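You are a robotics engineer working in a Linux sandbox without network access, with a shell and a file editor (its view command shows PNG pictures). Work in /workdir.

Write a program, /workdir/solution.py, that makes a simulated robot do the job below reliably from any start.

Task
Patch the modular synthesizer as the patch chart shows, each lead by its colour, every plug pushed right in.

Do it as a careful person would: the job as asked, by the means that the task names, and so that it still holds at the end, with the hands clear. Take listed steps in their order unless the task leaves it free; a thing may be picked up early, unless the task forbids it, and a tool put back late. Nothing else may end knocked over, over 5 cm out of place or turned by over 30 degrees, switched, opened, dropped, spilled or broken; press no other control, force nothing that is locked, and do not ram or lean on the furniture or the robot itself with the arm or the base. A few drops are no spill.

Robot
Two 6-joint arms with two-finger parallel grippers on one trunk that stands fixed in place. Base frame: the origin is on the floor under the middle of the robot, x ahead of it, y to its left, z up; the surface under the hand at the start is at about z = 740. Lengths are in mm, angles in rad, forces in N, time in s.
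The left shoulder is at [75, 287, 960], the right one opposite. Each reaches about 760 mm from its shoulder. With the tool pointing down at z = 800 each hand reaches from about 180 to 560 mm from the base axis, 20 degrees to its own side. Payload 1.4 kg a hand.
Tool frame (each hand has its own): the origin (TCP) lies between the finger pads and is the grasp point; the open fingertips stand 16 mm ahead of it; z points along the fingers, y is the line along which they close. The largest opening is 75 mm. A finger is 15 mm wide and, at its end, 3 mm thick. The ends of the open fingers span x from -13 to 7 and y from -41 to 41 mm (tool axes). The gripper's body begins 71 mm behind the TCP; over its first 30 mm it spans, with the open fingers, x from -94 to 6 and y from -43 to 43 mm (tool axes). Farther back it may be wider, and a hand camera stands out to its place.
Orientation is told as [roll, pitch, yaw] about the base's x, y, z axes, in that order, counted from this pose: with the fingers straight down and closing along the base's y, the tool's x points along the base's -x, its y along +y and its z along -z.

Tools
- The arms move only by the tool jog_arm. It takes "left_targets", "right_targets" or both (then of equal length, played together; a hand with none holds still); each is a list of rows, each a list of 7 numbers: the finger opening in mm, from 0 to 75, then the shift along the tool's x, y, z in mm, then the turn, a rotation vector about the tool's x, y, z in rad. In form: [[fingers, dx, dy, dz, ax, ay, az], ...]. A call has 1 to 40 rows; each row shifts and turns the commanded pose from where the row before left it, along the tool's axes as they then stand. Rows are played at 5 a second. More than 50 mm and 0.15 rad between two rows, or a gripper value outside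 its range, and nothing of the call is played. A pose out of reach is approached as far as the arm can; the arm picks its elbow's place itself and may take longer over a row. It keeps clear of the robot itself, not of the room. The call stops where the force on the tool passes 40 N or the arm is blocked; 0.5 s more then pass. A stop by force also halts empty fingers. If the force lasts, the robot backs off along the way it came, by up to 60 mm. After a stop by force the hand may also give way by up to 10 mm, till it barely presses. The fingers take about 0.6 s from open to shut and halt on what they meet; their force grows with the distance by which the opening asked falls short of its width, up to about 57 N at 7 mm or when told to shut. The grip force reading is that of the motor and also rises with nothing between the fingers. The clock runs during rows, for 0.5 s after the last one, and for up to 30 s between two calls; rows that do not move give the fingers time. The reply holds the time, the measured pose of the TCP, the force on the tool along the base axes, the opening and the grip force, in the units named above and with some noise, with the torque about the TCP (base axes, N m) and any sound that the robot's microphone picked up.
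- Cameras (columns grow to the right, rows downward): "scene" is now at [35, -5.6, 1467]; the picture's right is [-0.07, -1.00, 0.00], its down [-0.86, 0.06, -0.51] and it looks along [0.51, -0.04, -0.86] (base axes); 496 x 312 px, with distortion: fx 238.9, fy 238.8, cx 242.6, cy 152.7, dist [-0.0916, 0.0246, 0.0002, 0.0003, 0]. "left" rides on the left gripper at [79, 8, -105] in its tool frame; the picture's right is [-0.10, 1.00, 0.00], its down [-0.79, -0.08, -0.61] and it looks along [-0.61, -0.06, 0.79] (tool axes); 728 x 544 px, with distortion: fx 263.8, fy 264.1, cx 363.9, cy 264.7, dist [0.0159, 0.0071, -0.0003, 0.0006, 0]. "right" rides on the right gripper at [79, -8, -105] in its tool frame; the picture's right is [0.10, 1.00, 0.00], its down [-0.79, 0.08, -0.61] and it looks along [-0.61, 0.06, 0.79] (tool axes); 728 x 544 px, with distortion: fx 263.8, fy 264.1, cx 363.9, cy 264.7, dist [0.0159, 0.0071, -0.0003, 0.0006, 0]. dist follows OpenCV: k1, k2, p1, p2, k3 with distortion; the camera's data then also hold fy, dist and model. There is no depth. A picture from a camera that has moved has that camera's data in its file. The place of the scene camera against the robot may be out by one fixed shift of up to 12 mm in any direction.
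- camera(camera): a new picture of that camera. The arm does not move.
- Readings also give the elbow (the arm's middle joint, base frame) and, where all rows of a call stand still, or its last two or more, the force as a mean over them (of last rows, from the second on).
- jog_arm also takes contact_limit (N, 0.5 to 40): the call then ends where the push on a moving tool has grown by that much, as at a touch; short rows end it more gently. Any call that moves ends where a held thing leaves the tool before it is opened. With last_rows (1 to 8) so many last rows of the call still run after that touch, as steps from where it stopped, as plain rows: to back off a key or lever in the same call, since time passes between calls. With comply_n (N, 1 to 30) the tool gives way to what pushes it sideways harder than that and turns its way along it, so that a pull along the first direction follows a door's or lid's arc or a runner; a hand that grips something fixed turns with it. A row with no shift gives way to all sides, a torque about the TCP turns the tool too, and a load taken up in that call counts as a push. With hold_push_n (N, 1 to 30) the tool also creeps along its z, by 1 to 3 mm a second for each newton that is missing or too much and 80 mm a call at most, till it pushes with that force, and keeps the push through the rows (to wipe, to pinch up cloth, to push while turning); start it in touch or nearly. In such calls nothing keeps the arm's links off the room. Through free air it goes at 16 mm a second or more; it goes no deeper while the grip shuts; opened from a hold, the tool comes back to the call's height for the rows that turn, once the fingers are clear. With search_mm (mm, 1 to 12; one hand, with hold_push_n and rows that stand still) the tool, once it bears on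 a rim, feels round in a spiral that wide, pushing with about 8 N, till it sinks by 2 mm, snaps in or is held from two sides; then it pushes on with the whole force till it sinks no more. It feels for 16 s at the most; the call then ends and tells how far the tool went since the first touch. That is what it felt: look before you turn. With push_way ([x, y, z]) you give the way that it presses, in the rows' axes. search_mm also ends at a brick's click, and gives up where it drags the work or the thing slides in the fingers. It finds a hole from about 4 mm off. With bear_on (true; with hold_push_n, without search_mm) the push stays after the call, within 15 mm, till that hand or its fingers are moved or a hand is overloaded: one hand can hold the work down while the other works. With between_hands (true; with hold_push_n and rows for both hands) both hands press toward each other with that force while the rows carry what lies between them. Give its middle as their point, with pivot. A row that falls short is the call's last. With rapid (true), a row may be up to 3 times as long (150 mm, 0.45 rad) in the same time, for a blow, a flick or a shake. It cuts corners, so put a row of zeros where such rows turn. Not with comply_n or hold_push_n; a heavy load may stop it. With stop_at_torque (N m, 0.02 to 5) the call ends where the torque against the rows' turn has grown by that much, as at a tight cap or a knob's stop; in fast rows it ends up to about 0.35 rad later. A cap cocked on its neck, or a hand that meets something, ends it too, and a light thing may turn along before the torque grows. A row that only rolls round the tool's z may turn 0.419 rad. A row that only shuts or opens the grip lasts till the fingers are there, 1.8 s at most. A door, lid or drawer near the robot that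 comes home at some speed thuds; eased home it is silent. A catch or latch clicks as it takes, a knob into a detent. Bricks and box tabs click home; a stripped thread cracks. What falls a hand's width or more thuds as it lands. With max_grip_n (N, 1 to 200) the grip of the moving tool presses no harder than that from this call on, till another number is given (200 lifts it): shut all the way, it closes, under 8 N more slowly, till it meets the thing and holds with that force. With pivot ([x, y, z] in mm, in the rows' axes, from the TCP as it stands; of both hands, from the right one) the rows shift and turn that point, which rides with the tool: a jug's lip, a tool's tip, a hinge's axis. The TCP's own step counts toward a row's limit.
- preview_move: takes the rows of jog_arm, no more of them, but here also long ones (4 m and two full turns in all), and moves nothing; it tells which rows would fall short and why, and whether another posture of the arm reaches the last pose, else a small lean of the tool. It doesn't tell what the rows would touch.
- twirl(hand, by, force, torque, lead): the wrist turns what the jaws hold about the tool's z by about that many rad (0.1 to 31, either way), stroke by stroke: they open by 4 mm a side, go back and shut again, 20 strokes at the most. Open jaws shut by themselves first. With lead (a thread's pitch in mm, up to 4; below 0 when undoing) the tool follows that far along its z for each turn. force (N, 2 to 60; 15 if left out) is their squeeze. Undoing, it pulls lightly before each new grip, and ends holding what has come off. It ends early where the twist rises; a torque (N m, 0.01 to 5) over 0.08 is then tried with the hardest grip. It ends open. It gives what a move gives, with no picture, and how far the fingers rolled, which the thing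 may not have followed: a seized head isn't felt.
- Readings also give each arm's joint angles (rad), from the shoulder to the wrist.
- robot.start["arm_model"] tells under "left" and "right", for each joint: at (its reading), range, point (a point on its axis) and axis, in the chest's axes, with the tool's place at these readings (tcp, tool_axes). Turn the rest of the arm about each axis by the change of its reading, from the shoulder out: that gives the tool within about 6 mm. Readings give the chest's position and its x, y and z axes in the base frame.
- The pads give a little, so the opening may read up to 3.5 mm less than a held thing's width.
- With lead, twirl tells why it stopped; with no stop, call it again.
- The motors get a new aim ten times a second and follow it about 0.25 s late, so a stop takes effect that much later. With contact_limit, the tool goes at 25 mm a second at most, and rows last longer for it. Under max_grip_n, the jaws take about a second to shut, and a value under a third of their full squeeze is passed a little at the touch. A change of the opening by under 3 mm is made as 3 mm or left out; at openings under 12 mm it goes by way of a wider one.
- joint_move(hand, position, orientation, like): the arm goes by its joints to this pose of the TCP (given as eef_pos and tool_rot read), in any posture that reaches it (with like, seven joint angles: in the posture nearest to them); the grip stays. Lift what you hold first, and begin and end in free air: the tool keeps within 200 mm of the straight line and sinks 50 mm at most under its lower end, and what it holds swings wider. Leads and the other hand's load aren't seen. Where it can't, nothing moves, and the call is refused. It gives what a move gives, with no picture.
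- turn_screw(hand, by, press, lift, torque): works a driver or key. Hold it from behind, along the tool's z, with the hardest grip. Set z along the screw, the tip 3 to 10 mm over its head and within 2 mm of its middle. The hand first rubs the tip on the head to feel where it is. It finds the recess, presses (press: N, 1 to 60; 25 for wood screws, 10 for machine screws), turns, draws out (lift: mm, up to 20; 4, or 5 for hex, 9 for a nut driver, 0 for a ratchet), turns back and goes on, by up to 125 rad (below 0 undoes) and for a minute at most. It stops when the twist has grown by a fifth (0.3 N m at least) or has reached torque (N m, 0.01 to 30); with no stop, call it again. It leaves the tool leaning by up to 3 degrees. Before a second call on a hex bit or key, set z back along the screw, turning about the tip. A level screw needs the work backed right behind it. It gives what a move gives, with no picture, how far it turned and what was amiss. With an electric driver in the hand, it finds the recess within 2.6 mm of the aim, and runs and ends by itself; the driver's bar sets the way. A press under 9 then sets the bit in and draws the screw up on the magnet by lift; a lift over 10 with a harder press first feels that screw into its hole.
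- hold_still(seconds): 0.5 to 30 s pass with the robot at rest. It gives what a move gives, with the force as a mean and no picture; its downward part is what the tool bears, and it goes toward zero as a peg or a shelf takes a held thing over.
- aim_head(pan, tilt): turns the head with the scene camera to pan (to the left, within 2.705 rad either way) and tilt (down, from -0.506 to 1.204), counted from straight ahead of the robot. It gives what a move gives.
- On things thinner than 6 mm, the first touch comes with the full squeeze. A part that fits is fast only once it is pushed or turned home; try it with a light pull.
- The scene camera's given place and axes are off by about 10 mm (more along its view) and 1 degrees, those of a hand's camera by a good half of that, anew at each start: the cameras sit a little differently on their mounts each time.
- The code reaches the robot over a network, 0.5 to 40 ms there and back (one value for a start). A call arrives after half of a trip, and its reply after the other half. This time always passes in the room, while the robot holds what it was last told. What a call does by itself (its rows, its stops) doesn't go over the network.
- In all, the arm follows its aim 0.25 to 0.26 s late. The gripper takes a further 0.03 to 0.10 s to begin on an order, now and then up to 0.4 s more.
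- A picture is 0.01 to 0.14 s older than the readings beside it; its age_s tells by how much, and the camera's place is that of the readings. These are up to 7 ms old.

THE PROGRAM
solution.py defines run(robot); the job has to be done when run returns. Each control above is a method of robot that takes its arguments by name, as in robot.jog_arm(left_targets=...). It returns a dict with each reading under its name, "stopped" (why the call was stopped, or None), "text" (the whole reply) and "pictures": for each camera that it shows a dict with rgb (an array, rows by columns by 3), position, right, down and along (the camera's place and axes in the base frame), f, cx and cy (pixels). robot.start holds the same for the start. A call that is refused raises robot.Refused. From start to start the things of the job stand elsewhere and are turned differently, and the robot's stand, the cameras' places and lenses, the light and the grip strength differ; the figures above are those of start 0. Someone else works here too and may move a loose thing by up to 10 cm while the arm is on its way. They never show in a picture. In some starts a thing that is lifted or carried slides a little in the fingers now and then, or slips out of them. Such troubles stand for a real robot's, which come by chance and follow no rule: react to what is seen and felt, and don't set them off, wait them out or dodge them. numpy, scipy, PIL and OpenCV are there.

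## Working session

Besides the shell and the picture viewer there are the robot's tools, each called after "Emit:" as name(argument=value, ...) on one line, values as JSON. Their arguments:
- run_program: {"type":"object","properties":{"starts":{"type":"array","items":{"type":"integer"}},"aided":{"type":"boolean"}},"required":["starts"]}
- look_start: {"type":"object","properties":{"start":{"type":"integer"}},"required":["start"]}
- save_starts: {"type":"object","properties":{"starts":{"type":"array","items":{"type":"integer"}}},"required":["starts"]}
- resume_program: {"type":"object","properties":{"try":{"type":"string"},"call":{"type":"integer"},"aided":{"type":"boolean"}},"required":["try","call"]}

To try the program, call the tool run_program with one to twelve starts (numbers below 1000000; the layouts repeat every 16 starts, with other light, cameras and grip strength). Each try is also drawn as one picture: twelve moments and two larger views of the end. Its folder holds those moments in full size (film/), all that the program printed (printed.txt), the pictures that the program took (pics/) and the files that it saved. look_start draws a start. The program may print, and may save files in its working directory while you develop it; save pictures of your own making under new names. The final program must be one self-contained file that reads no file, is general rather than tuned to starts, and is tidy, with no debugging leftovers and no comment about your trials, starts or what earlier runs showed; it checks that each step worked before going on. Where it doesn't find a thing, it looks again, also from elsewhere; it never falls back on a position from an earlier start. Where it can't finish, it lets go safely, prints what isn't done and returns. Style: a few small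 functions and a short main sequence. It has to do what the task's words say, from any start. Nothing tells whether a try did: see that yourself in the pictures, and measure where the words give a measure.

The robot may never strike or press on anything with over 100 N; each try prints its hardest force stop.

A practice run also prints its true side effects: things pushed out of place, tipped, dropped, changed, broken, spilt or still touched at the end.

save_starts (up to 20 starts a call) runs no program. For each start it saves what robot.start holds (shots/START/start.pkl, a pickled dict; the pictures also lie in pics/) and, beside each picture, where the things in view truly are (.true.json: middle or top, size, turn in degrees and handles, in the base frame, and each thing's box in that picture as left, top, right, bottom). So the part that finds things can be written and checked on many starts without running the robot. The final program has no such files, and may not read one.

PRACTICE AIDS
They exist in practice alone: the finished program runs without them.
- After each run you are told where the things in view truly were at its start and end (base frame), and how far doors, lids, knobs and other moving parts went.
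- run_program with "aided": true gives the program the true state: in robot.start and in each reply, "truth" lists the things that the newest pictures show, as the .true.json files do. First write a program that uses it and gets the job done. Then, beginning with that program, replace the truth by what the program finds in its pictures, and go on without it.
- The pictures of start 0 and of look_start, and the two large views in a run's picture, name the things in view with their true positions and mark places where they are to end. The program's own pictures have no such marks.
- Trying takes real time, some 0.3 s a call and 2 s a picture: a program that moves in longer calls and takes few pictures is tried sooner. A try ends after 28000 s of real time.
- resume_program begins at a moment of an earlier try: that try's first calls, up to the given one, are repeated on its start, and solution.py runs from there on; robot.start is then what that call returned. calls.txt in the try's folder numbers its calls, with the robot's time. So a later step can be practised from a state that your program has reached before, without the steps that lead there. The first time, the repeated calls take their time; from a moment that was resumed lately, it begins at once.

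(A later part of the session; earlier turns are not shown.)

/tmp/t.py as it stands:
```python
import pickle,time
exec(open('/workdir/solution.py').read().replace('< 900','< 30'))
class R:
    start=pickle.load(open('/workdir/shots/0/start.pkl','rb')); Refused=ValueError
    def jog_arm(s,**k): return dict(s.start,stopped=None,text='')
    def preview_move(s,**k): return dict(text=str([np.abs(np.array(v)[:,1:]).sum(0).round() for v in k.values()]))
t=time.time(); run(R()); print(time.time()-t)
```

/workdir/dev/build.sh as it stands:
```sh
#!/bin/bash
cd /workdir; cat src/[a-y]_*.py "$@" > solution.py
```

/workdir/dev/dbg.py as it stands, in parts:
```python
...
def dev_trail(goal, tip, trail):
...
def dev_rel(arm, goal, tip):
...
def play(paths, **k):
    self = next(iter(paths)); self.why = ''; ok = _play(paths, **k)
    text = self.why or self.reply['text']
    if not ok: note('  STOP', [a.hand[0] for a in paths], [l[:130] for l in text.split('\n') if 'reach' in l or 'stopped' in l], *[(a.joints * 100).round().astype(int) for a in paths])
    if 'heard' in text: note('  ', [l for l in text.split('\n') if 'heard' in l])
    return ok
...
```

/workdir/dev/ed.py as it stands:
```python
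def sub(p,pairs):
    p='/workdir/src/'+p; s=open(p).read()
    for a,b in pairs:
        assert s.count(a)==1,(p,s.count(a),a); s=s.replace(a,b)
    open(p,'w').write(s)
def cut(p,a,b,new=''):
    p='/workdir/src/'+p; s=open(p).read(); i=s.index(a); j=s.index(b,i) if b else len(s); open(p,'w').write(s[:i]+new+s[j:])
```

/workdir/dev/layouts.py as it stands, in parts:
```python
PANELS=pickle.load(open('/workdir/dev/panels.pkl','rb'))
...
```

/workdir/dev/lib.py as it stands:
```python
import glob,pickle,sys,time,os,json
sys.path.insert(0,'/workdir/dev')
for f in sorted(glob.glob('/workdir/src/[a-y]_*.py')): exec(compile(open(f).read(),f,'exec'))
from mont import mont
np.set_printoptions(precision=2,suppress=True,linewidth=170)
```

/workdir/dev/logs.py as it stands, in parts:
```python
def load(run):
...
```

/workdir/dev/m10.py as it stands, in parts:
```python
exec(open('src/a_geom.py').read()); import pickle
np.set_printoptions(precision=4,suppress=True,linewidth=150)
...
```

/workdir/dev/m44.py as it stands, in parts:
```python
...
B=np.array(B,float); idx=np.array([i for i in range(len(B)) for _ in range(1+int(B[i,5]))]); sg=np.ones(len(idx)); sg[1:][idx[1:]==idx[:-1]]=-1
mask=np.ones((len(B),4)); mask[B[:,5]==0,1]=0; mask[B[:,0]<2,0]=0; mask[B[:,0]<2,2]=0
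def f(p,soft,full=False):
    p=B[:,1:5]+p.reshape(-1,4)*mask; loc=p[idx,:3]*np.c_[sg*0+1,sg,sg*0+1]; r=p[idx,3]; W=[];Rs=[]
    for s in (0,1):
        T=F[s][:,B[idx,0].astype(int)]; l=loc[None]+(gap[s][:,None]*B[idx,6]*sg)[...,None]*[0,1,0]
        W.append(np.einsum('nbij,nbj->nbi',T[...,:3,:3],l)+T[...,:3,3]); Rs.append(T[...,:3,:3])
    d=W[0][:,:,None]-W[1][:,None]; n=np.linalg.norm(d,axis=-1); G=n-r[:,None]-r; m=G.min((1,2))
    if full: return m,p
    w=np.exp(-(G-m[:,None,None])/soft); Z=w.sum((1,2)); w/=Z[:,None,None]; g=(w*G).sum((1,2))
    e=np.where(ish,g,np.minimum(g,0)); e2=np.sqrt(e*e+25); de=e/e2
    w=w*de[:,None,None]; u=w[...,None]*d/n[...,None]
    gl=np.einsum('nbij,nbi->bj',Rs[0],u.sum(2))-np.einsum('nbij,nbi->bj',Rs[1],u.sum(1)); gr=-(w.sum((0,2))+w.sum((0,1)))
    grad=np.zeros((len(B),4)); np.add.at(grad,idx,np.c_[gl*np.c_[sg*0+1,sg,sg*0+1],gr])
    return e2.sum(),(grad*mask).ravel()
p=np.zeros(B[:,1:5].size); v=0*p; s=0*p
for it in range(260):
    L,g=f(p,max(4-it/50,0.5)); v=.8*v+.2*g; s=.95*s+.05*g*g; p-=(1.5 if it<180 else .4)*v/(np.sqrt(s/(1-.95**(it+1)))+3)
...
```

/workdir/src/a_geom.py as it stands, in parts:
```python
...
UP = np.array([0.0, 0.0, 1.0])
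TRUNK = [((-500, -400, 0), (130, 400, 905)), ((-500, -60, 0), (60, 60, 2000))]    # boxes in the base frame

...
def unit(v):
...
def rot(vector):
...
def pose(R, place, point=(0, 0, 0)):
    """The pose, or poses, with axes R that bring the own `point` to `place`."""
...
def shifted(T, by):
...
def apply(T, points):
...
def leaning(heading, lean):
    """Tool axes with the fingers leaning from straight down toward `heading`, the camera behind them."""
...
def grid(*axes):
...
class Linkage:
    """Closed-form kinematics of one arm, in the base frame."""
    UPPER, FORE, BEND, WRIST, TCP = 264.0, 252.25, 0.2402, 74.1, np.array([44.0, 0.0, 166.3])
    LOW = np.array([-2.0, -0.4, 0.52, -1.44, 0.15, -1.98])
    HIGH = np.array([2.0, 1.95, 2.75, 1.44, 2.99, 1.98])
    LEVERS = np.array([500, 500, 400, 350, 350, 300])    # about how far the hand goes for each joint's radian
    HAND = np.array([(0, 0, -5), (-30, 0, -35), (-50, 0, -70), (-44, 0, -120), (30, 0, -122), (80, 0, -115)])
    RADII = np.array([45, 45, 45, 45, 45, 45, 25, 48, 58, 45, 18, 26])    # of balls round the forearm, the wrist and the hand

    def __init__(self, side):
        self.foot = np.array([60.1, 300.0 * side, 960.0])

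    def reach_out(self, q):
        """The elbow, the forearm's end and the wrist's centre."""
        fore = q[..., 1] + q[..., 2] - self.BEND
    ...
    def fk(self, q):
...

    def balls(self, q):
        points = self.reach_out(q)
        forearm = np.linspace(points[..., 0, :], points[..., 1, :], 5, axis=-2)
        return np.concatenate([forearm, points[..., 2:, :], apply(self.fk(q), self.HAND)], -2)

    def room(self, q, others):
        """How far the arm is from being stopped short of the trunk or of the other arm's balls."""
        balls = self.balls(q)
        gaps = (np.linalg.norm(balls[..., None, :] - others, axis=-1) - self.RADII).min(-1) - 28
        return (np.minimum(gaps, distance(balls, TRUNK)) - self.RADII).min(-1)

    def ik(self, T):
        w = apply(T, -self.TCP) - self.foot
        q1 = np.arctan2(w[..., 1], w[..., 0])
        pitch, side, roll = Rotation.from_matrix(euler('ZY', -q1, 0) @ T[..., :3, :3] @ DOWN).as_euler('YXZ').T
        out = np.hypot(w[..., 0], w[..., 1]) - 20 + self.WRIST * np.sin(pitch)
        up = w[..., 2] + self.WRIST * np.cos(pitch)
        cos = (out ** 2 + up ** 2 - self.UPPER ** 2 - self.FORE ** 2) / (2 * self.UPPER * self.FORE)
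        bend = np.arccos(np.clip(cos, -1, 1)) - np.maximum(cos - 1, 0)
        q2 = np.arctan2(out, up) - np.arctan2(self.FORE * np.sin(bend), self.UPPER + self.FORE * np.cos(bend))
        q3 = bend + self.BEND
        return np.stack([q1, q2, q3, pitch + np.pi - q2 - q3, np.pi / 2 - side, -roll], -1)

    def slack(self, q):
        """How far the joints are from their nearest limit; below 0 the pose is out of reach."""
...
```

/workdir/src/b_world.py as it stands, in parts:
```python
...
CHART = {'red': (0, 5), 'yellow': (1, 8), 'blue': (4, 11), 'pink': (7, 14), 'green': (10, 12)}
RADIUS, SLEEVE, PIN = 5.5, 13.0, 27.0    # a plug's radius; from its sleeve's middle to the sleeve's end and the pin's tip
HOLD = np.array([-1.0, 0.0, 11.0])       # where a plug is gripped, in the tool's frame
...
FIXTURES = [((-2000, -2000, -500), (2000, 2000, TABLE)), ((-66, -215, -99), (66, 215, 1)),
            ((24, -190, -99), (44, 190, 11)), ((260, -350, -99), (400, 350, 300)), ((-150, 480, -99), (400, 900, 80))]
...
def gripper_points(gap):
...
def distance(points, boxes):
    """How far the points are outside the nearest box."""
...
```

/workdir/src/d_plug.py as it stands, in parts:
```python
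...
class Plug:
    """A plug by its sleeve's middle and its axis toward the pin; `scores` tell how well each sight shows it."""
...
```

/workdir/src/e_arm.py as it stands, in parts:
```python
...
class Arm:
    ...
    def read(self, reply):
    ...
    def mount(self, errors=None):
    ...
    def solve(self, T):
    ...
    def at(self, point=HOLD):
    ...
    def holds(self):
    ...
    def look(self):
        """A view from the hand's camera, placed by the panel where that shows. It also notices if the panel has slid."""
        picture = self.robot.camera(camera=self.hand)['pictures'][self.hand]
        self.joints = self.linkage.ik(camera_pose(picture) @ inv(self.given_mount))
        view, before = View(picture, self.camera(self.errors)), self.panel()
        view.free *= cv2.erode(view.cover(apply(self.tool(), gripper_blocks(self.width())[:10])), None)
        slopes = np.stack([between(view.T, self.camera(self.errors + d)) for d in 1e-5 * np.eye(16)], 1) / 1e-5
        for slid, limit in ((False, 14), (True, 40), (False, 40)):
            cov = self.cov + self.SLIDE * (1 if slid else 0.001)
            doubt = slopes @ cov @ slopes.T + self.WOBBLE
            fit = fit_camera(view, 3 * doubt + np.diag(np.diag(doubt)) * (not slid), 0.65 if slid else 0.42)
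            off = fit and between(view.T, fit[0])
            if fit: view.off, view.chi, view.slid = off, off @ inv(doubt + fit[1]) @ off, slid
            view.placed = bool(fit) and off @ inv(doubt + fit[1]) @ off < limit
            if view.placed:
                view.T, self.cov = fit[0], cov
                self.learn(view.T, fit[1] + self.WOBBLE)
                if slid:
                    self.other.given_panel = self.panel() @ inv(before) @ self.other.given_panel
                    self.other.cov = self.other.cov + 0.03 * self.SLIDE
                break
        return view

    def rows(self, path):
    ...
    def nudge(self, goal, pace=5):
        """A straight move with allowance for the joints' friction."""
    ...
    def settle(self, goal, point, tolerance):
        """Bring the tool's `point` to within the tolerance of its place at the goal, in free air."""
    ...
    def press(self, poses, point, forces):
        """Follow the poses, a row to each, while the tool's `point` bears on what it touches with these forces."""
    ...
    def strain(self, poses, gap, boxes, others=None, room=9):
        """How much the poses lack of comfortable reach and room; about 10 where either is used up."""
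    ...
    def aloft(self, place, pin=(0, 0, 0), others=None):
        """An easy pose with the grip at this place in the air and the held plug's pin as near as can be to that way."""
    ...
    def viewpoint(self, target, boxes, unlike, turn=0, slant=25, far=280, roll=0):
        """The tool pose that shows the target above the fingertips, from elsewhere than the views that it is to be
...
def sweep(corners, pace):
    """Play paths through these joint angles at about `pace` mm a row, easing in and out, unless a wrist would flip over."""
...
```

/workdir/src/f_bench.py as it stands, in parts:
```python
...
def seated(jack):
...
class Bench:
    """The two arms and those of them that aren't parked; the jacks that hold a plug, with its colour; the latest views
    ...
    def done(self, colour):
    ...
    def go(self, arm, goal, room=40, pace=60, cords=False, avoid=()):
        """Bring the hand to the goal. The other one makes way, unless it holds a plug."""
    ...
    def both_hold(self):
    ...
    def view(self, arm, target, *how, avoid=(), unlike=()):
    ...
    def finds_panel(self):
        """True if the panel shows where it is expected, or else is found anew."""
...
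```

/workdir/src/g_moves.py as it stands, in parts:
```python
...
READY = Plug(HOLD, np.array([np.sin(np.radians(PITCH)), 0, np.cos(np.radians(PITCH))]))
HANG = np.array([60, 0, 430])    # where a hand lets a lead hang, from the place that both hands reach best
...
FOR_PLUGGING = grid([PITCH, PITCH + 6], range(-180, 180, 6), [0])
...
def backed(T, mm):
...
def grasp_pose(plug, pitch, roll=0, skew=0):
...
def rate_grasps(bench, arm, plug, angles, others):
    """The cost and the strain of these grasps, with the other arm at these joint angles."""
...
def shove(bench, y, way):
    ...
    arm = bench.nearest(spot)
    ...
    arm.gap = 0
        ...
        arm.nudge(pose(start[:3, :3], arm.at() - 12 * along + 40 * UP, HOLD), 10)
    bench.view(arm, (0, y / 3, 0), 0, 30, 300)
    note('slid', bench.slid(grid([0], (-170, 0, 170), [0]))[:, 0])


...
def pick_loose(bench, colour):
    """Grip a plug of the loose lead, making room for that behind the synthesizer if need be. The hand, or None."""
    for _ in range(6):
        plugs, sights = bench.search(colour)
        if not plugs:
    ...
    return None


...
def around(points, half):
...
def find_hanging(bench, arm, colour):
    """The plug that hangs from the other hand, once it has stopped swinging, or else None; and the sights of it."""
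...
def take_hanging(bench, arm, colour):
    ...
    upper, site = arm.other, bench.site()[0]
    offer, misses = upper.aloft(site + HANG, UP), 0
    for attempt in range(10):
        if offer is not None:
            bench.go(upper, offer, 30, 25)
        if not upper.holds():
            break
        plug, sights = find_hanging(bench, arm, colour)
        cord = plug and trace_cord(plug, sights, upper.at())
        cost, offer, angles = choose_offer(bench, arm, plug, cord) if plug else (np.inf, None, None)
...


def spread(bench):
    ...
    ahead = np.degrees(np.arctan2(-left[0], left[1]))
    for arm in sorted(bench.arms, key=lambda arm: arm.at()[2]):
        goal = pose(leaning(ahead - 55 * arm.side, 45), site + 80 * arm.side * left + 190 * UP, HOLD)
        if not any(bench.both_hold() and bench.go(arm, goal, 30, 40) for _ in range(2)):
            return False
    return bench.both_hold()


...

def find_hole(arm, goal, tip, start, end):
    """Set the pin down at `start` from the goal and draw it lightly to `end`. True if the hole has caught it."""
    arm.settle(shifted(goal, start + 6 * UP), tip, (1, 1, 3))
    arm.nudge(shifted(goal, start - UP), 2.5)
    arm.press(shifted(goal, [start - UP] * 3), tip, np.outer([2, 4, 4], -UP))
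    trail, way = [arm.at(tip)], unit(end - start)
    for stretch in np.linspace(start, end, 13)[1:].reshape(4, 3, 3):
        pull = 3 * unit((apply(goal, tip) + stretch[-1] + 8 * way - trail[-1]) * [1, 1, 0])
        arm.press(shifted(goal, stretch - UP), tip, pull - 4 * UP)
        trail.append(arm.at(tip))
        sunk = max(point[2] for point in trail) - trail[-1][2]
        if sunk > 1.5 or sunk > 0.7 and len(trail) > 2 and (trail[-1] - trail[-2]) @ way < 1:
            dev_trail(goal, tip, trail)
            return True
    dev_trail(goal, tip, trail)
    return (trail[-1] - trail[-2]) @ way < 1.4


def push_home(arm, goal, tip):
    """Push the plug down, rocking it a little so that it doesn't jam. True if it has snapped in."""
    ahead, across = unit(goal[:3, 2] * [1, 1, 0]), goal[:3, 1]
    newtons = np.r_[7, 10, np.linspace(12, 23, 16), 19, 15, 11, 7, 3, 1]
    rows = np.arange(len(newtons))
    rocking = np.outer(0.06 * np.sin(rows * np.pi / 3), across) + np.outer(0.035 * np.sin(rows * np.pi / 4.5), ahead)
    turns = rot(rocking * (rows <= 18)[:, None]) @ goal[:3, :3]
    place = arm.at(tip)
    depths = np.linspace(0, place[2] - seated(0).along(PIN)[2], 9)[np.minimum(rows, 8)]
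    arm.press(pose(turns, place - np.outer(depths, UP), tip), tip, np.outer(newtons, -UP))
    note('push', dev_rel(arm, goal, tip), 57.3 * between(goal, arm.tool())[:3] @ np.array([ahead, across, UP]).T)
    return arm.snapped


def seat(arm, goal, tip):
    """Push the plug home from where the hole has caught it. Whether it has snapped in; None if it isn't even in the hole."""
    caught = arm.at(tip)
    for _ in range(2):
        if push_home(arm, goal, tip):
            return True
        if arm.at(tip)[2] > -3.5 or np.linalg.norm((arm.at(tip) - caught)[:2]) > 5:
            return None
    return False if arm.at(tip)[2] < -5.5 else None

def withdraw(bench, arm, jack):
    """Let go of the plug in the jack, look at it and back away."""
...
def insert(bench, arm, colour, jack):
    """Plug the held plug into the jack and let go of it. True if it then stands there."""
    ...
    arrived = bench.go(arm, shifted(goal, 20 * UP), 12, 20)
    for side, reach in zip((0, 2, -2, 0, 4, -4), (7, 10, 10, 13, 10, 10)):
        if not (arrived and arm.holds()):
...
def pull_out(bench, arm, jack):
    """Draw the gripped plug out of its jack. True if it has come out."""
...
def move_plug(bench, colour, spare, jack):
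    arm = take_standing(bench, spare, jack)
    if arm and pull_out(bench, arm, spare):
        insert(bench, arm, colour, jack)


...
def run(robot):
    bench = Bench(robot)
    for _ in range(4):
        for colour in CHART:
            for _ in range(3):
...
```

```bash
cd /workdir && sed -i 's/mask\[B\[:,0\]<2,0\]=0; mask\[B\[:,0\]<2,2\]=0/pass/; s/<0.25\]/<0.12]/; s/^F=\[\(.*\)\]; gap=.*/F=[np.float32(x) for x in [\1]]; gap=[X[:,12],X[:,13]]/' dev/m44.py && sed -i "s/W.append(np.einsum('nbij,nbj->nbi',T\[...,:3,:3\],l)+T\[...,:3,3\])/W.append(np.float32(np.einsum('nbij,nbj->nbi',T[...,:3,:3],np.float32(l))+T[...,:3,3]))/; s/r=p\[idx,3\]/r=np.float32(p[idx,3])/; s/range(260)/range(300)/; s/it<180/it<230/" dev/m44.py && time OMP_NUM_THREADS=1 python3 dev/m44.py "[(0,0,0,0,60,0,0),(0,-30,0,60,30,0,0),(0,0,0,120,30,0,0),(0,0,0,190,35,0,0),(0,0,0,252,45,0,0),(1,0,0,74,35,0,0),(1,50,0,74,35,0,0),(1,-50,0,74,35,0,0),(1,50,0,20,35,0,0),(1,-50,0,20,35,0,0),(2,-44,0,-120,40,0,0),(2,-81,30,-80,20,1,0),(2,-5,30,-80,20,1,0),(2,-75,20,-55,20,1,.5),(2,-5,15,-45,20,1,.5),(2,0,3,8,10,1,.5),(2,30,0,-122,15,0,0),(2,85,0,-120,25,0,0)]"
```

```text
[[   0.  -56.    0.   20.   87.    0.    0.]
 [   0.  -38.    0.   72.   45.    0.    0.]
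 [   0.  -31.    0.  154.   37.    0.    0.]
 [   0.   -3.    0.  214.   41.    0.    0.]
 [   0.    0.    0.  255.   51.    0.    0.]
 [   1.   -5.    0.   67.   35.    0.    0.]
 [   1.   18.    0.   68.   21.    0.    0.]
 [   1.  -70.    0.   77.   33.    0.    0.]
 [   1.   31.    0.    7.   14.    0.    0.]
 [   1.  -67.    0.   53.   32.    0.    0.]
 [   2.  -46.    0. -145.   30.    0.    0.]
 [   2.  -84.   54.  -59.   12.    1.    0.]
 [   2.  -13.   62.  -60.    8.    1.    0.]
 [   2.  -41.   15.  -21.    1.    1.    0.]
 [   2.    7.   21.  -41.    3.    1.    0.]
 [   2.   -0.   18.   14.    5.    1.    0.]
 [   2.   28.    0. -113.    8.    0.    0.]
 [   2.   91.    0. -118.    8.    0.    0.]]
hit [-27. -14.  -8.  -3.   0.   4.  11.  16.  27.] free [-19.  -6.   2.]
real	2m46.849s
user	2m3.062s
sys	0m43.665s
```

```bash
cd /workdir && cat > dev/x6.py <<'EOF'
import pickle, re, time
def run(robot):
    bench = Bench(robot); L, R = bench.arms; draw = np.random.default_rng(1)
    for arm in bench.arms: sweep({arm: [arm.parked]}, 60)
    def sample(arm, lo, hi):
        place = draw.uniform(lo, hi) * (1, arm.side, 1)
        way = place - arm.linkage.foot
        Rm = leaning(np.degrees(np.arctan2(way[1], way[0])) - arm.side * draw.uniform(-70, 80), draw.uniform(-10, 90)) @ rot(UP * np.radians(draw.uniform(-105, 105) * (draw.random() < 0.5)))
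        return arm.linkage.ik(pose(Rm, place))
    data, t0 = [], time.time()
    while len(data) < 1200:
        mover = L if draw.random() < 0.5 else R
        qm = sample(mover, (120, -150, 750), (330, 480, 1250))
        q0 = mover.linkage.ik(shifted(mover.linkage.fk(qm), (130, 0, 40)))
        if min(mover.linkage.slack(q0), mover.linkage.slack(qm)) < 0.03: continue
        line = np.linspace(q0, qm, 31)
        if mover.linkage.room(qm, mover.other.linkage.balls(mover.other.parked)) > 50 and qm[2] < 2.4: continue
        path = np.vstack([np.linspace(mover.parked, q0, 11)[1:], line[1:]]); mover.gap = int(draw.choice([10, 75]))
        try: r = robot.preview_move(**{mover.hand + '_targets': mover.rows(path).tolist()})
        except robot.Refused as e: continue
        data.append(dict(mover=mover.hand, path=path, gap=mover.gap, text=r['text']))
        if time.time() - t0 > 400: break
    print(len(data)); pickle.dump(data, open('prev.pkl', 'wb'))
def note(*a): pass
EOF
dev/build.sh dev/x6.py && cd /tmp && sed -i "s/'< 900','< 30'/'< 1200','< 30'/" t.py && python3 t.py
```

```text
30
0.5468029975891113
```

Emit:
run_program(starts=[4], aided=true)

```text
start 4: the program ran to its end; ended at 69 s after 1202 calls; force stops 0; side effects: none; picture: runs/043_start4/film.png
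truly, at the start (base frame, mm): red patch lead middle [412.0, 19.0, 743.0]; red plug middle [405.0, -77.0, 745.0], turned 163.0 degrees; red plug middle [365.0, -65.0, 745.0], turned 164.0 degrees; yellow patch lead middle [339.0, 203.0, 743.0]; yellow plug middle [352.0, 299.0, 745.0], turned -20.0 degrees; yellow plug middle [391.0, 284.0, 745.0], turned -20.0 degrees; blue patch lead middle [698.0, -86.0, 743.0]; blue plug middle [683.0, -184.0, 745.0], turned 155.0 degrees; green patch lead middle [376.0, 103.0, 743.0]; green plug middle [381.0, 200.0, 745.0], turned -15.0 degrees; green plug middle [421.0, 189.0, 745.0], turned -15.0 degrees; pink patch lead middle [505.0, -181.0, 743.0]; pink plug middle [469.0, -271.0, 745.0], turned 146.0 degrees; pink plug middle [434.0, -248.0, 745.0], turned 146.0 degrees; roller cap middle [310.0, 346.0, 746.0], turned -90.0 degrees; modular synthesizer middle [539.0, 2.0, 770.0], turned -90.0 degrees
truly, at the end (base frame, mm): red patch lead middle [412.0, 19.0, 743.0]; red plug middle [405.0, -77.0, 745.0], turned 163.0 degrees; red plug middle [365.0, -65.0, 745.0], turned 164.0 degrees; yellow patch lead middle [339.0, 203.0, 743.0]; yellow plug middle [352.0, 299.0, 745.0], turned -20.0 degrees; yellow plug middle [391.0, 284.0, 745.0], turned -20.0 degrees; blue patch lead middle [698.0, -86.0, 743.0]; blue plug middle [683.0, -184.0, 745.0], turned 155.0 degrees; blue plug middle [645.0, -166.0, 745.0], turned 155.0 degrees; green patch lead middle [376.0, 103.0, 743.0]; green plug middle [381.0, 200.0, 745.0], turned -15.0 degrees; green plug middle [421.0, 189.0, 745.0], turned -15.0 degrees; pink patch lead middle [505.0, -181.0, 743.0]; pink plug middle [469.0, -271.0, 745.0], turned 146.0 degrees; pink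 plug middle [434.0, -248.0, 745.0], turned 146.0 degrees; speed knob middle [308.0, 515.0, 748.0], turned -40.0 degrees
1200
```

```bash
cd /workdir && (OMP_NUM_THREADS=1 python3 dev/m44.py "[(0,-50,0,20,82,0,0),(0,-36,0,100,42,0,0),(0,-15,0,185,40,0,0),(0,0,0,255,51,0,0),(1,0,0,67,37,0,0),(1,-69,0,65,35,0,0),(2,-46,0,-140,32,0,0),(2,-80,50,-59,16,1,0),(2,-13,55,-55,14,1,0),(2,-5,40,5,10,1,0),(2,85,0,-118,12,0,0)]" > /tmp/fit.txt &) ; cat > dev/m45.py <<'EOF'
exec(open('/workdir/dev/lib.py').read())
import re,collections
np.set_printoptions(precision=0)
D=pickle.load(open('/workdir/runs/043_start4/prev.pkl','rb')); cnt=collections.Counter(); H=[];Fr=[]
for d in D:
    m=re.findall(r'would fall short.*?\(row (\d+): ([^;]*);',d['text']); sg=[1,1,1,1,1,1]
    k,why=(int(m[0][0]),m[0][1]) if m else (41,'free'); cnt[why+(' early' if k<12 else '')]+=1
    mir=lambda q: q if d['mover']=='left' else q*[-1,1,1,1,-1,-1]+[0,0,0,0,np.pi,0]
    if k>=12 and 'body' in why: H.append(np.r_[mir((d['path'][k-1]+d['path'][k-2])/2),d['gap']])
    if k>=12: Fr+=[np.r_[mir(d['path'][j]),d['gap']] for j in range(10,k-2,3)]
print(cnt); H=np.array(H); Fr=np.array(Fr); pickle.dump((H,Fr),open('/workdir/dev/body.pkl','wb'))
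K=Linkage(1); P=np.array([apply(K.fk(h[:6]),gripper_points(h[6])) for h in H]); PF=np.array([apply(K.fk(h[:6]),gripper_points(h[6])) for h in Fr])
for y0 in range(-200,600,80):
    row=[]
    for z0 in range(740,1300,50):
        s=(PF[...,1]>y0)&(PF[...,1]<y0+80)&(PF[...,2]>z0)&(PF[...,2]<z0+50); row.append(PF[...,0][s].min() if s.any() else 999)
    print(y0,np.array(row))
r=K.room(H[:,:6],Linkage(-1).balls(np.array([-.9,-.25,1.9,1.2,1.57,0]))); print(np.percentile(r,[0,5,25,50,75,95,100]))
for h,x in list(zip(H,r))[::len(H)//22]: print((h[:6]*100),round(x),K.fk(h[:6])[:3,3])
EOF
python3 dev/m45.py
```

```text
Counter({'free': 857, "the arm would meet the robot's body": 326, "the arm would meet the robot's body early": 17})
-200 [167. 157.  48.  24.  33.  -1.  -1.  17.  11.  41.  58.  88.]
-120 [166. 159.  -7.  -3.  -6. -19.  -3. -18. -17. -13.  -3.   9.]
-40 [151. 153.  39.  21. -12. -23. -26. -21. -35. -30. -28.  12.]
40 [150. 148.  -3.   2. -12. -20. -11.  -4.  -4. -27. -31. -15.]
120 [178. 159.   6.  11.  -7.  12.  41.  32.  54.  13.   6.   7.]
200 [157. 154. 106. 104.  82.  46.  57.  74. 169. 221. 241. 298.]
280 [123. 123.  95.  96.  80.  80.  59. 100. 279. 999. 999. 999.]
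360 [169. 142.  17.  18.  23.  19.  42.  61. 137. 999. 999. 999.]
440 [131.  60.  18.  11.  18.   8.  31.  70. 120. 267. 999. 999.]
520 [141.  64.  92.  74.  63.  11.  46.  97. 171. 999. 999. 999.]
[-93. -47.  -8.  12.  27.  42.  51.]
[-88. -15. 240.  71. 204. 117.] -2 [182.  93. 875.]
[-108.   33.  214.   28.  160.    7.] 23 [226. -15. 816.]
[-90.  30. 252.  -2. 165. 120.] 45 [270.  83. 765.]
[-108.   78.  162.   89.  161.  -28.] 5 [204.  -8. 779.]
[-107.   44.  207.    8.  133.  -37.] 20 [282. -54. 813.]
[-168.   13.  165.  108.   35. -128.] -79 [ 163.  -55. 1059.]
[ 64.  60. 234.  29. 242.  49.] 27 [302. 341. 755.]
[122.  16. 253.  61. 265.  14.] 2 [248. 395. 876.]
[-95.  81. 207. -61. 270.  65.] 39 [ 203. -138.  784.]
[-83.  37. 200.  79. 206.  -9.] 29 [190.  35. 855.]
[-110.   74.  163.   74.  166.  122.] 44 [266. -49. 777.]
[-117.   -2.  258.  -15.  134.   46.] 11 [239.  25. 851.]
[-156.   21.  223.    5.   29.  -90.] -52 [215. -48. 930.]
[-121.   78.  137.   92.  170.  105.] 20 [ 232. -105.  818.]
[-133.   35.  213.  -11.  128.  -28.] -37 [ 203. -123.  855.]
[-94.  34. 244. -86. 185. -64.] 21 [ 270. -108.  891.]
[ 58.  10. 262.  54. 167.  71.] -12 [173. 387. 787.]
[-118.   58.  163.   80.  181.  107.] 6 [213. -77. 837.]
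[-103.   37.  214.   46.  173.   75.] 33 [227.  29. 799.]
[-112.   55.  239.   22.   43.   22.] -1 [295. 169. 822.]
[ 87. -13. 238.  98. 157.   3.] -1 [155. 415. 879.]
[-133.   47.  208.   31.   85.    5.] -1 [250.  -3. 823.]
[ 64.  -6. 247.  77. 158. 102.] 28 [183. 436. 841.]
[ 96.  25. 244.  88. 247.  99.] -26 [227. 350. 844.]
```

```bash
cd /workdir && sleep 45; cat /tmp/fit.txt
```

```text
[[   0.  -51.    0.   20.   86.    0.    0.]
 [   0.  -30.    0.  145.   40.    0.    0.]
 [   0.   -7.    0.  216.   44.    0.    0.]
 [   0.    1.    0.  256.   52.    0.    0.]
 [   1.   -2.    0.   65.   37.    0.    0.]
 [   1.  -66.    0.   72.   37.    0.    0.]
 [   2.  -42.    0. -151.   33.    0.    0.]
 [   2.  -82.   52.  -59.   13.    1.    0.]
 [   2.   -7.   59.  -56.   10.    1.    0.]
 [   2.   -5.   37.    7.    8.    1.    0.]
 [   2.   86.    0. -118.    9.    0.    0.]]
hit [-21. -12.  -8.  -3.   0.   3.  10.  16.  25.] free [-17.  -8.   1.]
```

```bash
cd /workdir && cat > /tmp/e2.py <<'EOF'
exec(open('/workdir/dev/ed.py').read())
cut('a_geom.py', "    HAND = np.array", "\n    def __init__(self, side)", '''    # Balls that fill the forearm and the wrist (link, place across and along it) and the hand, and their radii.
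    LINKS = np.array([(0, -51, 20), (0, -30, 145), (0, -7, 216), (0, 0, 256), (1, 0, 65), (1, -66, 72)])
    HAND = np.array([(-42, 0, -151), (-45, 0, -65), (86, 0, -118), *grid((-80, -9), (-54, 54), [-58]), *grid([-5], (-36, 36), [5])])
    RADII = np.array([86, 40, 44, 52, 37, 37, 33, 40, 10, 14, 14, 14, 14, 10, 10])
''')
cut('a_geom.py', "    def balls(self, q):", "    def ik(self, T)", '''    def balls(self, q):
        points, (link, x, z) = self.reach_out(q), self.LINKS.T
        along = unit(np.diff(points, axis=-2))[..., link, :]
        across = np.cross(unit(np.cross(UP, points[..., 2:, :] - self.foot)), along)
        return np.concatenate([points[..., link, :] + x[:, None] * across + z[:, None] * along, apply(self.fk(q), self.HAND)], -2)

    def room(self, q, others):
        """How far the arm is from being stopped short of the trunk or of the other arm's balls."""
        balls = self.balls(q)
        gaps = (np.linalg.norm(balls[..., None, :] - others, axis=-1) - self.RADII).min(-1)
        return (np.minimum(gaps, distance(balls, TRUNK)) - self.RADII).min(-1)

''')
EOF
python3 /tmp/e2.py; cat > dev/m46.py <<'EOF'
exec(open('/workdir/dev/lib.py').read())
from scipy.optimize import minimize
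np.set_printoptions(precision=0)
KL,KR=Linkage(1),Linkage(-1)
hit,free=pickle.load(open('/workdir/dev/coll.pkl','rb'))
def G(X):
    a,b=KL.balls(X[:,:6]),KR.balls(X[:,6:12]); return (np.linalg.norm(a[:,:,None]-b[:,None],axis=-1)-KL.RADII[:,None]-KL.RADII).min((1,2))
print('arm hit',np.percentile(G(hit),[0,1,5,50,95,99,100]),np.percentile(G(free[::5]),[0,1,5]))
print(G(np.array([[-1.1,0.17,1.64,-0.21,0.29,1.8,0.69,-0.06,2.32,-0.25,1.56,0.11],[-0.24,-0.03,2.12,1.11,1.14,-0.85,0.91,0.64,1.4,0.16,1.53,0.02]])))
H,Fr=pickle.load(open('/workdir/dev/body.pkl','rb')); bh,bf=KL.balls(H[:,:6])[:,3:],KL.balls(Fr[::3,:6])[:,3:]; r=KL.RADII[3:]
def boxes(p): return [((-500,-p[0],0),(p[1],p[0],p[2])),((-500,-p[3],0),(p[4],p[3],2000)),((-500,300-p[5],0),(p[6],300+p[5],p[7]))]
def g(p,b): return (distance(b,boxes(p))-r).min(1)
def loss(p): return np.sqrt(g(p,bh)**2+25).sum()+3*np.sqrt(np.minimum(g(p,bf),0)**2+25).sum()
p=np.array([420,150,880,60,30,50,110,1050.])
for _ in range(3): p=minimize(loss,p,method='Nelder-Mead',options=dict(initial_simplex=np.vstack([p,p+20*np.eye(8)]),maxfev=900)).x
print(p,np.percentile(g(p,bh),[0,1,5,25,50,75,95,99,100]),np.percentile(g(p,bf),[0,1,5]))
e=g(p,bh)
for i in np.argsort(-e)[:24:2]: print(H[i,:6]*100,round(e[i]),KL.fk(H[i,:6])[:3,3])
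print(g(p,KL.balls(np.array([[-0.01,-0.27,2.53,0.63,1.55,0.05]]))[:,3:]))
EOF
python3 dev/m46.py
```

```text
arm hit [-36. -25. -14.  -2.   8.  13.  19.] [-35. -19.  -8.]
[ 7. -4.]
[ 426.  162.  859.   90.  -27.   50.  112. 1085.] [-21. -16.  -8.  -3.   1.   4.  10.  14.  21.] [-17.   5.  16.]
[-22. -22. 253.  61. 142.   1.] 21 [252. 283. 854.]
[-127.   20.  217.   47.  161.  174.] 19 [202. -39. 856.]
[ -61.   40.  234.   84.   48. -137.] 13 [287. 298. 833.]
[-17.  -3. 242.  90. 158.  -7.] 13 [201. 271. 855.]
[ 86. -16. 264.  78. 225. 175.] 12 [216. 374. 835.]
[121. -17. 266.  46. 223. 126.] 10 [195. 466. 833.]
[-104.   45.  198.   59.  191.  124.] 10 [226. -13. 804.]
[ 96.  25. 244.  88. 247.  99.] 10 [227. 350. 844.]
[ 74.  37. 235.  35. 235.  22.] 10 [313. 383. 805.]
[-136.   56.  163.   80.  112. -123.] 10 [ 179. -100.  848.]
[ 93.  45. 245.  -3. 242.   3.] 9 [316. 436. 785.]
[-128.   46.  181.   41.  166.  100.] 9 [ 211. -124.  855.]
[20.]
```

```bash
cd /workdir && cat > /tmp/e3.py <<'EOF'
exec(open('/workdir/dev/ed.py').read())
sub('a_geom.py', [("TRUNK = [((-500, -400, 0), (130, 400, 905)), ((-500, -60, 0), (60, 60, 2000))]", "TRUNK = [((-500, -426, 0), (162, 426, 860)), ((-500, -90, 0), (20, 90, 2000))]"),
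("distance(balls, TRUNK)) - self.RADII).min(-1)\n", "distance(balls, TRUNK)) - self.RADII).min(-1) - 10\n")])
sub('e_arm.py', [("0.65 if slid else 0.42", "0.8 if slid else 0.42")])
cut('g_moves.py', "def find_hole(", "def withdraw(", '''def find_hole(arm, goal, tip, start, end):
    """Set the pin down at `start` from the goal and draw it lightly to `end`. True if the hole has caught it."""
    arm.settle(shifted(goal, start + 6 * UP), tip, (1, 1, 3))
    arm.nudge(shifted(goal, start - UP), 2.5)
    arm.press(shifted(goal, [start - UP] * 3), tip, np.outer([2, 4, 4], -UP))
    trail, way, drift = [arm.at(tip)], unit(end - start), 0
    for stretch in np.linspace(start, end, 16)[1:].reshape(5, 3, 3):
        drift += 0.6 * (trail[-1] - apply(goal, tip) - start) @ np.cross(UP, way)
        arm.press(shifted(goal, stretch - UP - drift * np.cross(UP, way)), tip, 3 * way - 4 * UP)
        trail.append(arm.at(tip))
        sunk = max(point[2] for point in trail) - trail[-1][2]
        if sunk > 1.5 or sunk > 0.7 and len(trail) > 2 and (trail[-1] - trail[-2]) @ way < 1:
            dev_trail(goal, tip, trail)
            return True
    dev_trail(goal, tip, trail)
    return (trail[-1] - trail[-2]) @ way < 1.4


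def push_home(arm, goal, tip, lean=0):
    """Push the plug down, rocking it so that it doesn't jam, and farther to the side of `lean`. True if it has snapped in."""
    ahead = unit(goal[:3, 2] * [1, 1, 0])
    newtons = np.r_[7, 10, np.linspace(12, 23, 16), 19, 15, 11, 7, 3, 1]
    rows = np.arange(len(newtons))
    pitch, roll = lean + (0.06 + abs(lean) / 2) * np.sin(rows * np.pi / 3), 0.035 * np.sin(rows * np.pi / 4.5)
    turns = rot((np.outer(pitch, np.cross(ahead, UP)) + np.outer(roll, ahead)) * (rows <= 18)[:, None]) @ goal[:3, :3]
    place = arm.at(tip)
    depths = np.linspace(0, place[2] - seated(0).along(PIN)[2], 9)[np.minimum(rows, 8)]
    arm.press(pose(turns, place - np.outer(depths, UP), tip), tip, np.outer(newtons, -UP))
    note('push', dev_rel(arm, goal, tip), lean * 57.3)
    return arm.snapped


def seat(arm, goal, tip):
    """Push the plug home from where the hole has caught it. Whether it has snapped in; None if it isn't even in the hole.
    A plug that jams has probably turned in the fingers, to the side that made it miss its expected place."""
    caught = arm.at(tip)
    for lean in np.sign((caught - apply(goal, tip)) @ goal[:3, 2]) * np.array([0, 0.09, 0.16, -0.07]):
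        if push_home(arm, goal, tip, lean):
            return True
        if arm.at(tip)[2] > -3.5 or np.linalg.norm((arm.at(tip) - caught)[:2]) > 5:
            return None
    return False if arm.at(tip)[2] < -5.5 else None


''')
sub('g_moves.py', [
("np.sign((caught - apply(goal, tip)) @ goal[:3, 2])", "np.sign((caught - apply(goal, tip))[:2] @ goal[:2, 2])"),
("zip((0, 2, -2, 0, 4, -4), (7, 10, 10, 13, 10, 10))", "zip((0, 1.1, -1.1, 0, 2.4, -2.4, 3.8, -3.8), (8, 10, 10, 13, 10, 10, 10, 10))"),
("""    bench.view(arm, (0, y / 3, 0), 0, 30, 300)
    note('slid'""", """    if not bench.view(arm, (0, y / 3, 0), 0, 30, 300).placed:
        bench.finds_panel()
    note('slid'"""),
("""    if arm and pull_out(bench, arm, spare):
        insert(bench, arm, colour, jack)
""", """    if arm and pull_out(bench, arm, spare) and not insert(bench, arm, colour, jack):
        insert(bench, arm, colour, spare)
"""),
("""    offer, misses = upper.aloft(site + HANG, UP), 0
    for attempt in range(10):
        if offer is not None:
            bench.go(upper, offer, 30, 25)
        if not upper.holds():
            break
        plug, sights = find_hanging(bench, arm, colour)
""", """    offer, misses, unseen = upper.aloft(site + HANG, UP), 0, 0
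    for attempt in range(10):
        if offer is not None:
            bench.go(upper, offer, 30, 25)
        if not upper.holds() or unseen == 4:
            break
        plug, sights = find_hanging(bench, arm, colour)
        unseen += plug is None
"""),
("""    for arm in sorted(bench.arms, key=lambda arm: arm.at()[2]):
        goal = pose(leaning(ahead - 55 * arm.side, 45), site + 80 * arm.side * left + 190 * UP, HOLD)
        if not any(bench.both_hold() and bench.go(arm, goal, 30, 40) for _ in range(2)):
            return False
    return bench.both_hold()
""", """    arrived = set()
    for arm in 3 * sorted(bench.arms, key=lambda arm: arm.at()[2]):
        goal = pose(leaning(ahead - 55 * arm.side, 45), site + 80 * arm.side * left + 190 * UP, HOLD)
        if arm not in arrived and bench.both_hold() and bench.go(arm, goal, 30, 40):
            arrived.add(arm)
    return len(arrived) == 2 and bench.both_hold()
"""),
("            for _ in range(3):\n                if not bench.done(colour):", "            for _ in range(6):\n                if not bench.done(colour):"),
("    for _ in range(4):\n        for colour in CHART:", "    for _ in range(3):\n        for colour in CHART:"),
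])
s=open('/workdir/dev/dbg.py').read()
s=s.replace("for a in paths])\n    if 'heard'","for a in sorted((self, self.other), key=lambda a: a.hand)])\n    if 'heard'")
open('/workdir/dev/dbg.py','w').write(s)
EOF
python3 /tmp/e3.py; cat dev/m36.py dev/layouts.py | head -50
```

```text
exec(open('/workdir/dev/lib.py').read()); exec(open('/workdir/dev/layouts.py').read())
class R: start=pickle.load(open('/workdir/shots/0/start.pkl','rb'))
def note(*a): pass
for s in range(16):
    b=Bench(R)
    for a in b.arms: a.given_panel=PANELS[s]
    out=[]
    for c in CHART:
        plan=choose_jacks(b,c); t=[]
        for arm,j in plan:
            T,st=seating(arm,READY,j,b.boxes()); b.plugged[j]=c
            t.append(f"{arm.hand[0].upper()}{j}@{np.degrees(np.arctan2(T[1,2],T[0,2])):.0f}"+(f"({st:.0f})" if st>2 else ''))
        for j in b.jacks_of(c): del b.plugged[j]
        for j in CHART[c]: b.plugged[j]=c
        out.append(' '.join(t))
    P=PANELS[s]; print(s,P[:2,3].round(),round(np.degrees(np.arctan2(P[1,0],P[0,0]))),'|',' | '.join(out))
    tp=true_plugs(s); print('     ',' '.join(c[0]+str(apply(inv(P),tp[c][0][0])[:2].round().astype(int).tolist()) for c in tp))
PANELS=pickle.load(open('/workdir/dev/panels.pkl','rb'))
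def true_plugs(s):
    out={}
    st,r,p=pickle.load(open(glob.glob(f'/workdir/runs/01[45]_start{s}/log.pkl')[0],'rb'))
    for t in st['truth']+p['truth']:
        if t['name'].endswith(' plug'):
            h=np.radians(t['yaw']+90); a=np.array([np.cos(h),np.sin(h),0]); c=np.array(t['centre'])+2*a; c[2]=745.5
            L=out.setdefault(t['name'].split()[0],[])
            if all(np.linalg.norm(c-x[0])>5 for x in L): L.append((c,a))
    if s==15: out['blue']=[(np.array([690,-185,745.5]),np.array([0,-1.,0]))]
    for k,L in out.items():
        if len(L)==1: c,a=L[0]; L.append((c+42*np.cross(a,UP),a))
    return out
```

```bash
cd /workdir && python3 - <<'EOF'
exec(open('/workdir/dev/ed.py').read())
sub('g_moves.py',[("not insert(bench, arm, colour, jack):\n        insert(bench, arm, colour, spare)","not insert(bench, arm, colour, jack) and arm.holds():\n        insert(bench, arm, colour, spare)")])
EOF
sed -i "s/^    tp=true_plugs.*//" dev/m36.py; python3 dev/m36.py; cat > dev/m47.py <<'EOF'
exec(open('/workdir/dev/lib.py').read()); exec(open('/workdir/dev/layouts.py').read())
class R: start=pickle.load(open('/workdir/shots/0/start.pkl','rb'))
def note(*a): pass
b=Bench(R)
for s in (14,11,1):
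  for a in b.arms: a.given_panel=PANELS[s]
  site=b.site()[0]; print(s,'site',site,apply(PANELS[s],site))
  for up in b.arms:
    lo=up.other; up.held=READY; T=up.aloft(site+HANG,UP); up.joints=up.solve(T); up.gap=0; up.reply=dict(up.reply); up.reply[up.hand+'_finger_gap']=9.5
    spot=site+HANG-280*UP; views=[]
    print(' upper',up.hand,up.joints,'strain',up.strain(T[None],10,FIXTURES))
    for turn in (35,-5,15):
        V=lo.viewpoint(spot,[*b.boxes(True),*around(np.linspace(spot,site+HANG,5),40)],views,turn,60,240); q=lo.solve(V)
        class W: T=V@lo.mount()
        views.append(W); print('   view',q,'room',lo.room(V,up.joints).round(),'slack',lo.slack(V).round(2))
    plug=Plug(spot,-UP,[1,1]); c,st=rate_grasps(b,lo,plug,FOR_PLUGGING,up.joints); G=grasp_pose(plug,*FOR_PLUGGING[c.argmin()]); print('   grasp',c.min().round(1),lo.solve(G),lo.room(G,up.joints).round(),lo.room(backed(G,45),up.joints).round())
    up.gap=75
EOF
python3 dev/m47.py
```

```text
0 [536. -40.] -1 | L0@-18 R5@30 | R8@24 L1@0 | R11@18 L4@-30 | R14@12 L7@-30 | R12@18 L10@-36
1 [526. -86.] 0 | L0@-24 R5@30 | R8@24 L1@0 | R11@18 L4@-30 | R14@6 L7@-36 | R12@12 L10@-36
2 [494. -38.] 0 | L0@-18 R5@30 | R8@30 L1@0 | R11@24 L4@-30 | R14@12 L7@-36 | R12@18 L10@-36
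3 [525.  36.] 2 | L0@-12 R5@30 | R8@30 L1@0 | R11@24 L4@-24 | R14@18 L7@-30 | R12@18 L10@-36
4 [539.   2.] 0 | L0@-12 R5@30 | R8@30 L1@0 | R11@24 L4@-24 | R14@18 L7@-30 | R12@18 L10@-36
5 [525. -19.] 0 | L0@-18 R5@30 | R8@30 L1@0 | R11@24 L4@-30 | R14@12 L7@-30 | R12@18 L10@-36
6 [538. 114.] 2 | L0@-6 R5@36 | R8@30 L1@0 | L4@-18 R11@30 | R14@24 L7@-24 | R12@24 L10@-30
7 [538.  17.] 2 | L0@-18 R5@30 | R8@30 L1@0 | R11@24 L4@-24 | R14@12 L7@-30 | R12@18 L10@-36
8 [540. -41.] -5 | L0@-12 R5@30 | R8@30 L1@0 | R11@24 L4@-24 | R14@18 L7@-30 | R12@18 L10@-30
9 [562.  62.] 0 | L0@-6 R5@36 | R8@30 L1@0 | L4@-18 R11@24 | R14@18 L7@-24 | R12@24 L10@-30
10 [527.  36.] -5 | L0@-6 R5@36 | R8@36 L1@0 | L4@-18 R11@30 | R14@24 L7@-24 | R12@30 L10@-30
11 [513. -44.] -2 | L0@-18 R5@30 | R8@30 L1@0 | R11@24 L4@-30 | R14@12 L7@-30 | R12@18 L10@-36
12 [545.  15.] 3 | L0@-18 R5@30 | R8@24 L1@0 | R11@18 L4@-24 | R14@12 L7@-30 | R12@18 L10@-36
13 [525. -30.] -2 | L0@-18 R5@30 | R8@30 L1@0 | R11@24 L4@-24 | R14@12 L7@-30 | R12@18 L10@-36
14 [487. 326.] 50 | L5@-12 R9@0 | L8@-36 R12@-6 | L11@-42 R12@-6 | L7@-42 R12@-6 | R12@-6 L10@-42
15 [541.  29.] 4 | L0@-18 R5@30 | R8@24 L1@0 | R11@24 L4@-24 | R14@12 L7@-30 | R12@18 L10@-36
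14 site [-150.  -80.    0.] [451.87 159.67 786.  ]
 upper left [-0.37 -0.31  2.14 -0.27  1.41  1.83] strain [0.05]
   view [ 0.58  0.67  0.91  0.83  0.88 -0.62] room 45.0 slack 0.39
   view [0.93 0.35 1.45 0.39 1.7  0.09] room 15.0 slack 0.75
   view [ 0.71  0.36  1.93 -0.43  1.17 -0.11] room 60.0 slack 0.76
   grasp 1.3 [ 0.81  0.81  1.24 -0.05  1.32 -0.11] 16.0 40.0
 upper right [ 0.95  0.57  1.15 -0.15  1.66 -1.83] strain [0.]
   view [ 0.27 -0.07  1.59  1.19  2.25  0.94] room 42.0 slack 0.25
   view [-0.98 -0.13  2.31  0.34  0.32 -0.92] room 16.0 slack 0.17
   view [ 0.35 -0.28  2.52 -0.15  2.59  0.46] room 78.0 slack 0.12
   grasp 1.5 [-0.09  0.03  2.38 -0.39  1.94  0.17] 24.0 48.0
11 site [-150.   40.    0.] [364.44   2.11 786.  ]
 upper left [-0.83 -0.18  2.05 -0.3   1.43  1.83] strain [0.]
   view [ 0.25  0.03  1.5   1.15  0.91 -0.89] room 66.0 slack 0.29
   view [ 1.04 -0.25  2.05  0.51  2.13  0.45] room 17.0 slack 0.15
   view [ 0.46 -0.34  2.38  0.01  1.13 -0.22] room 44.0 slack 0.06
   grasp 1.0 [ 0.69  0.12  2.29 -0.42  1.57 -0.  ] 18.0 43.0
 upper right [ 0.83 -0.19  2.05 -0.3   1.71 -1.83] strain [0.]
   view [-0.25  0.03  1.5   1.15  2.23  0.89] room 67.0 slack 0.29
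   view [-1.05 -0.25  2.05  0.52  1.01 -0.45] room 17.0 slack 0.15
   view [-0.46 -0.34  2.38  0.01  2.01  0.22] room 45.0 slack 0.06
   grasp 1.0 [-0.65  0.12  2.29 -0.42  1.69  0.05] 27.0 49.0
1 site [-150.   90.    0.] [376.   4. 786.]
 upper left [-0.8  -0.16  2.03 -0.3   1.43  1.83] strain [0.]
   view [ 0.26  0.07  1.46  1.14  0.92 -0.87] room 64.0 slack 0.3
   view [ 0.8  -0.35  2.14  0.39  1.74  0.12] room 18.0 slack 0.05
   view [ 0.4  -0.32  2.61 -0.42  1.05 -0.15] room 78.0 slack 0.08
   grasp 1.0 [ 0.66  0.16  2.24 -0.41  1.5  -0.03] 21.0 46.0
 upper right [ 0.81 -0.14  2.02 -0.31  1.71 -1.83] strain [0.]
   view [-0.24  0.05  1.48  1.14  2.23  0.88] room 64.0 slack 0.3
   view [-1.01 -0.23  2.03  0.51  1.02 -0.45] room 16.0 slack 0.17
   view [-0.39 -0.35  2.63 -0.41  2.09  0.15] room 78.0 slack 0.05
   grasp 1.0 [-0.64  0.14  2.26 -0.41  1.66  0.04] 22.0 47.0
```

```bash
cd /workdir && dev/build.sh dev/x2.py dev/dbg.py && cat dev/job.txt && python3 -m pyflakes solution.py 2>/dev/null | head
```

```text
all
```

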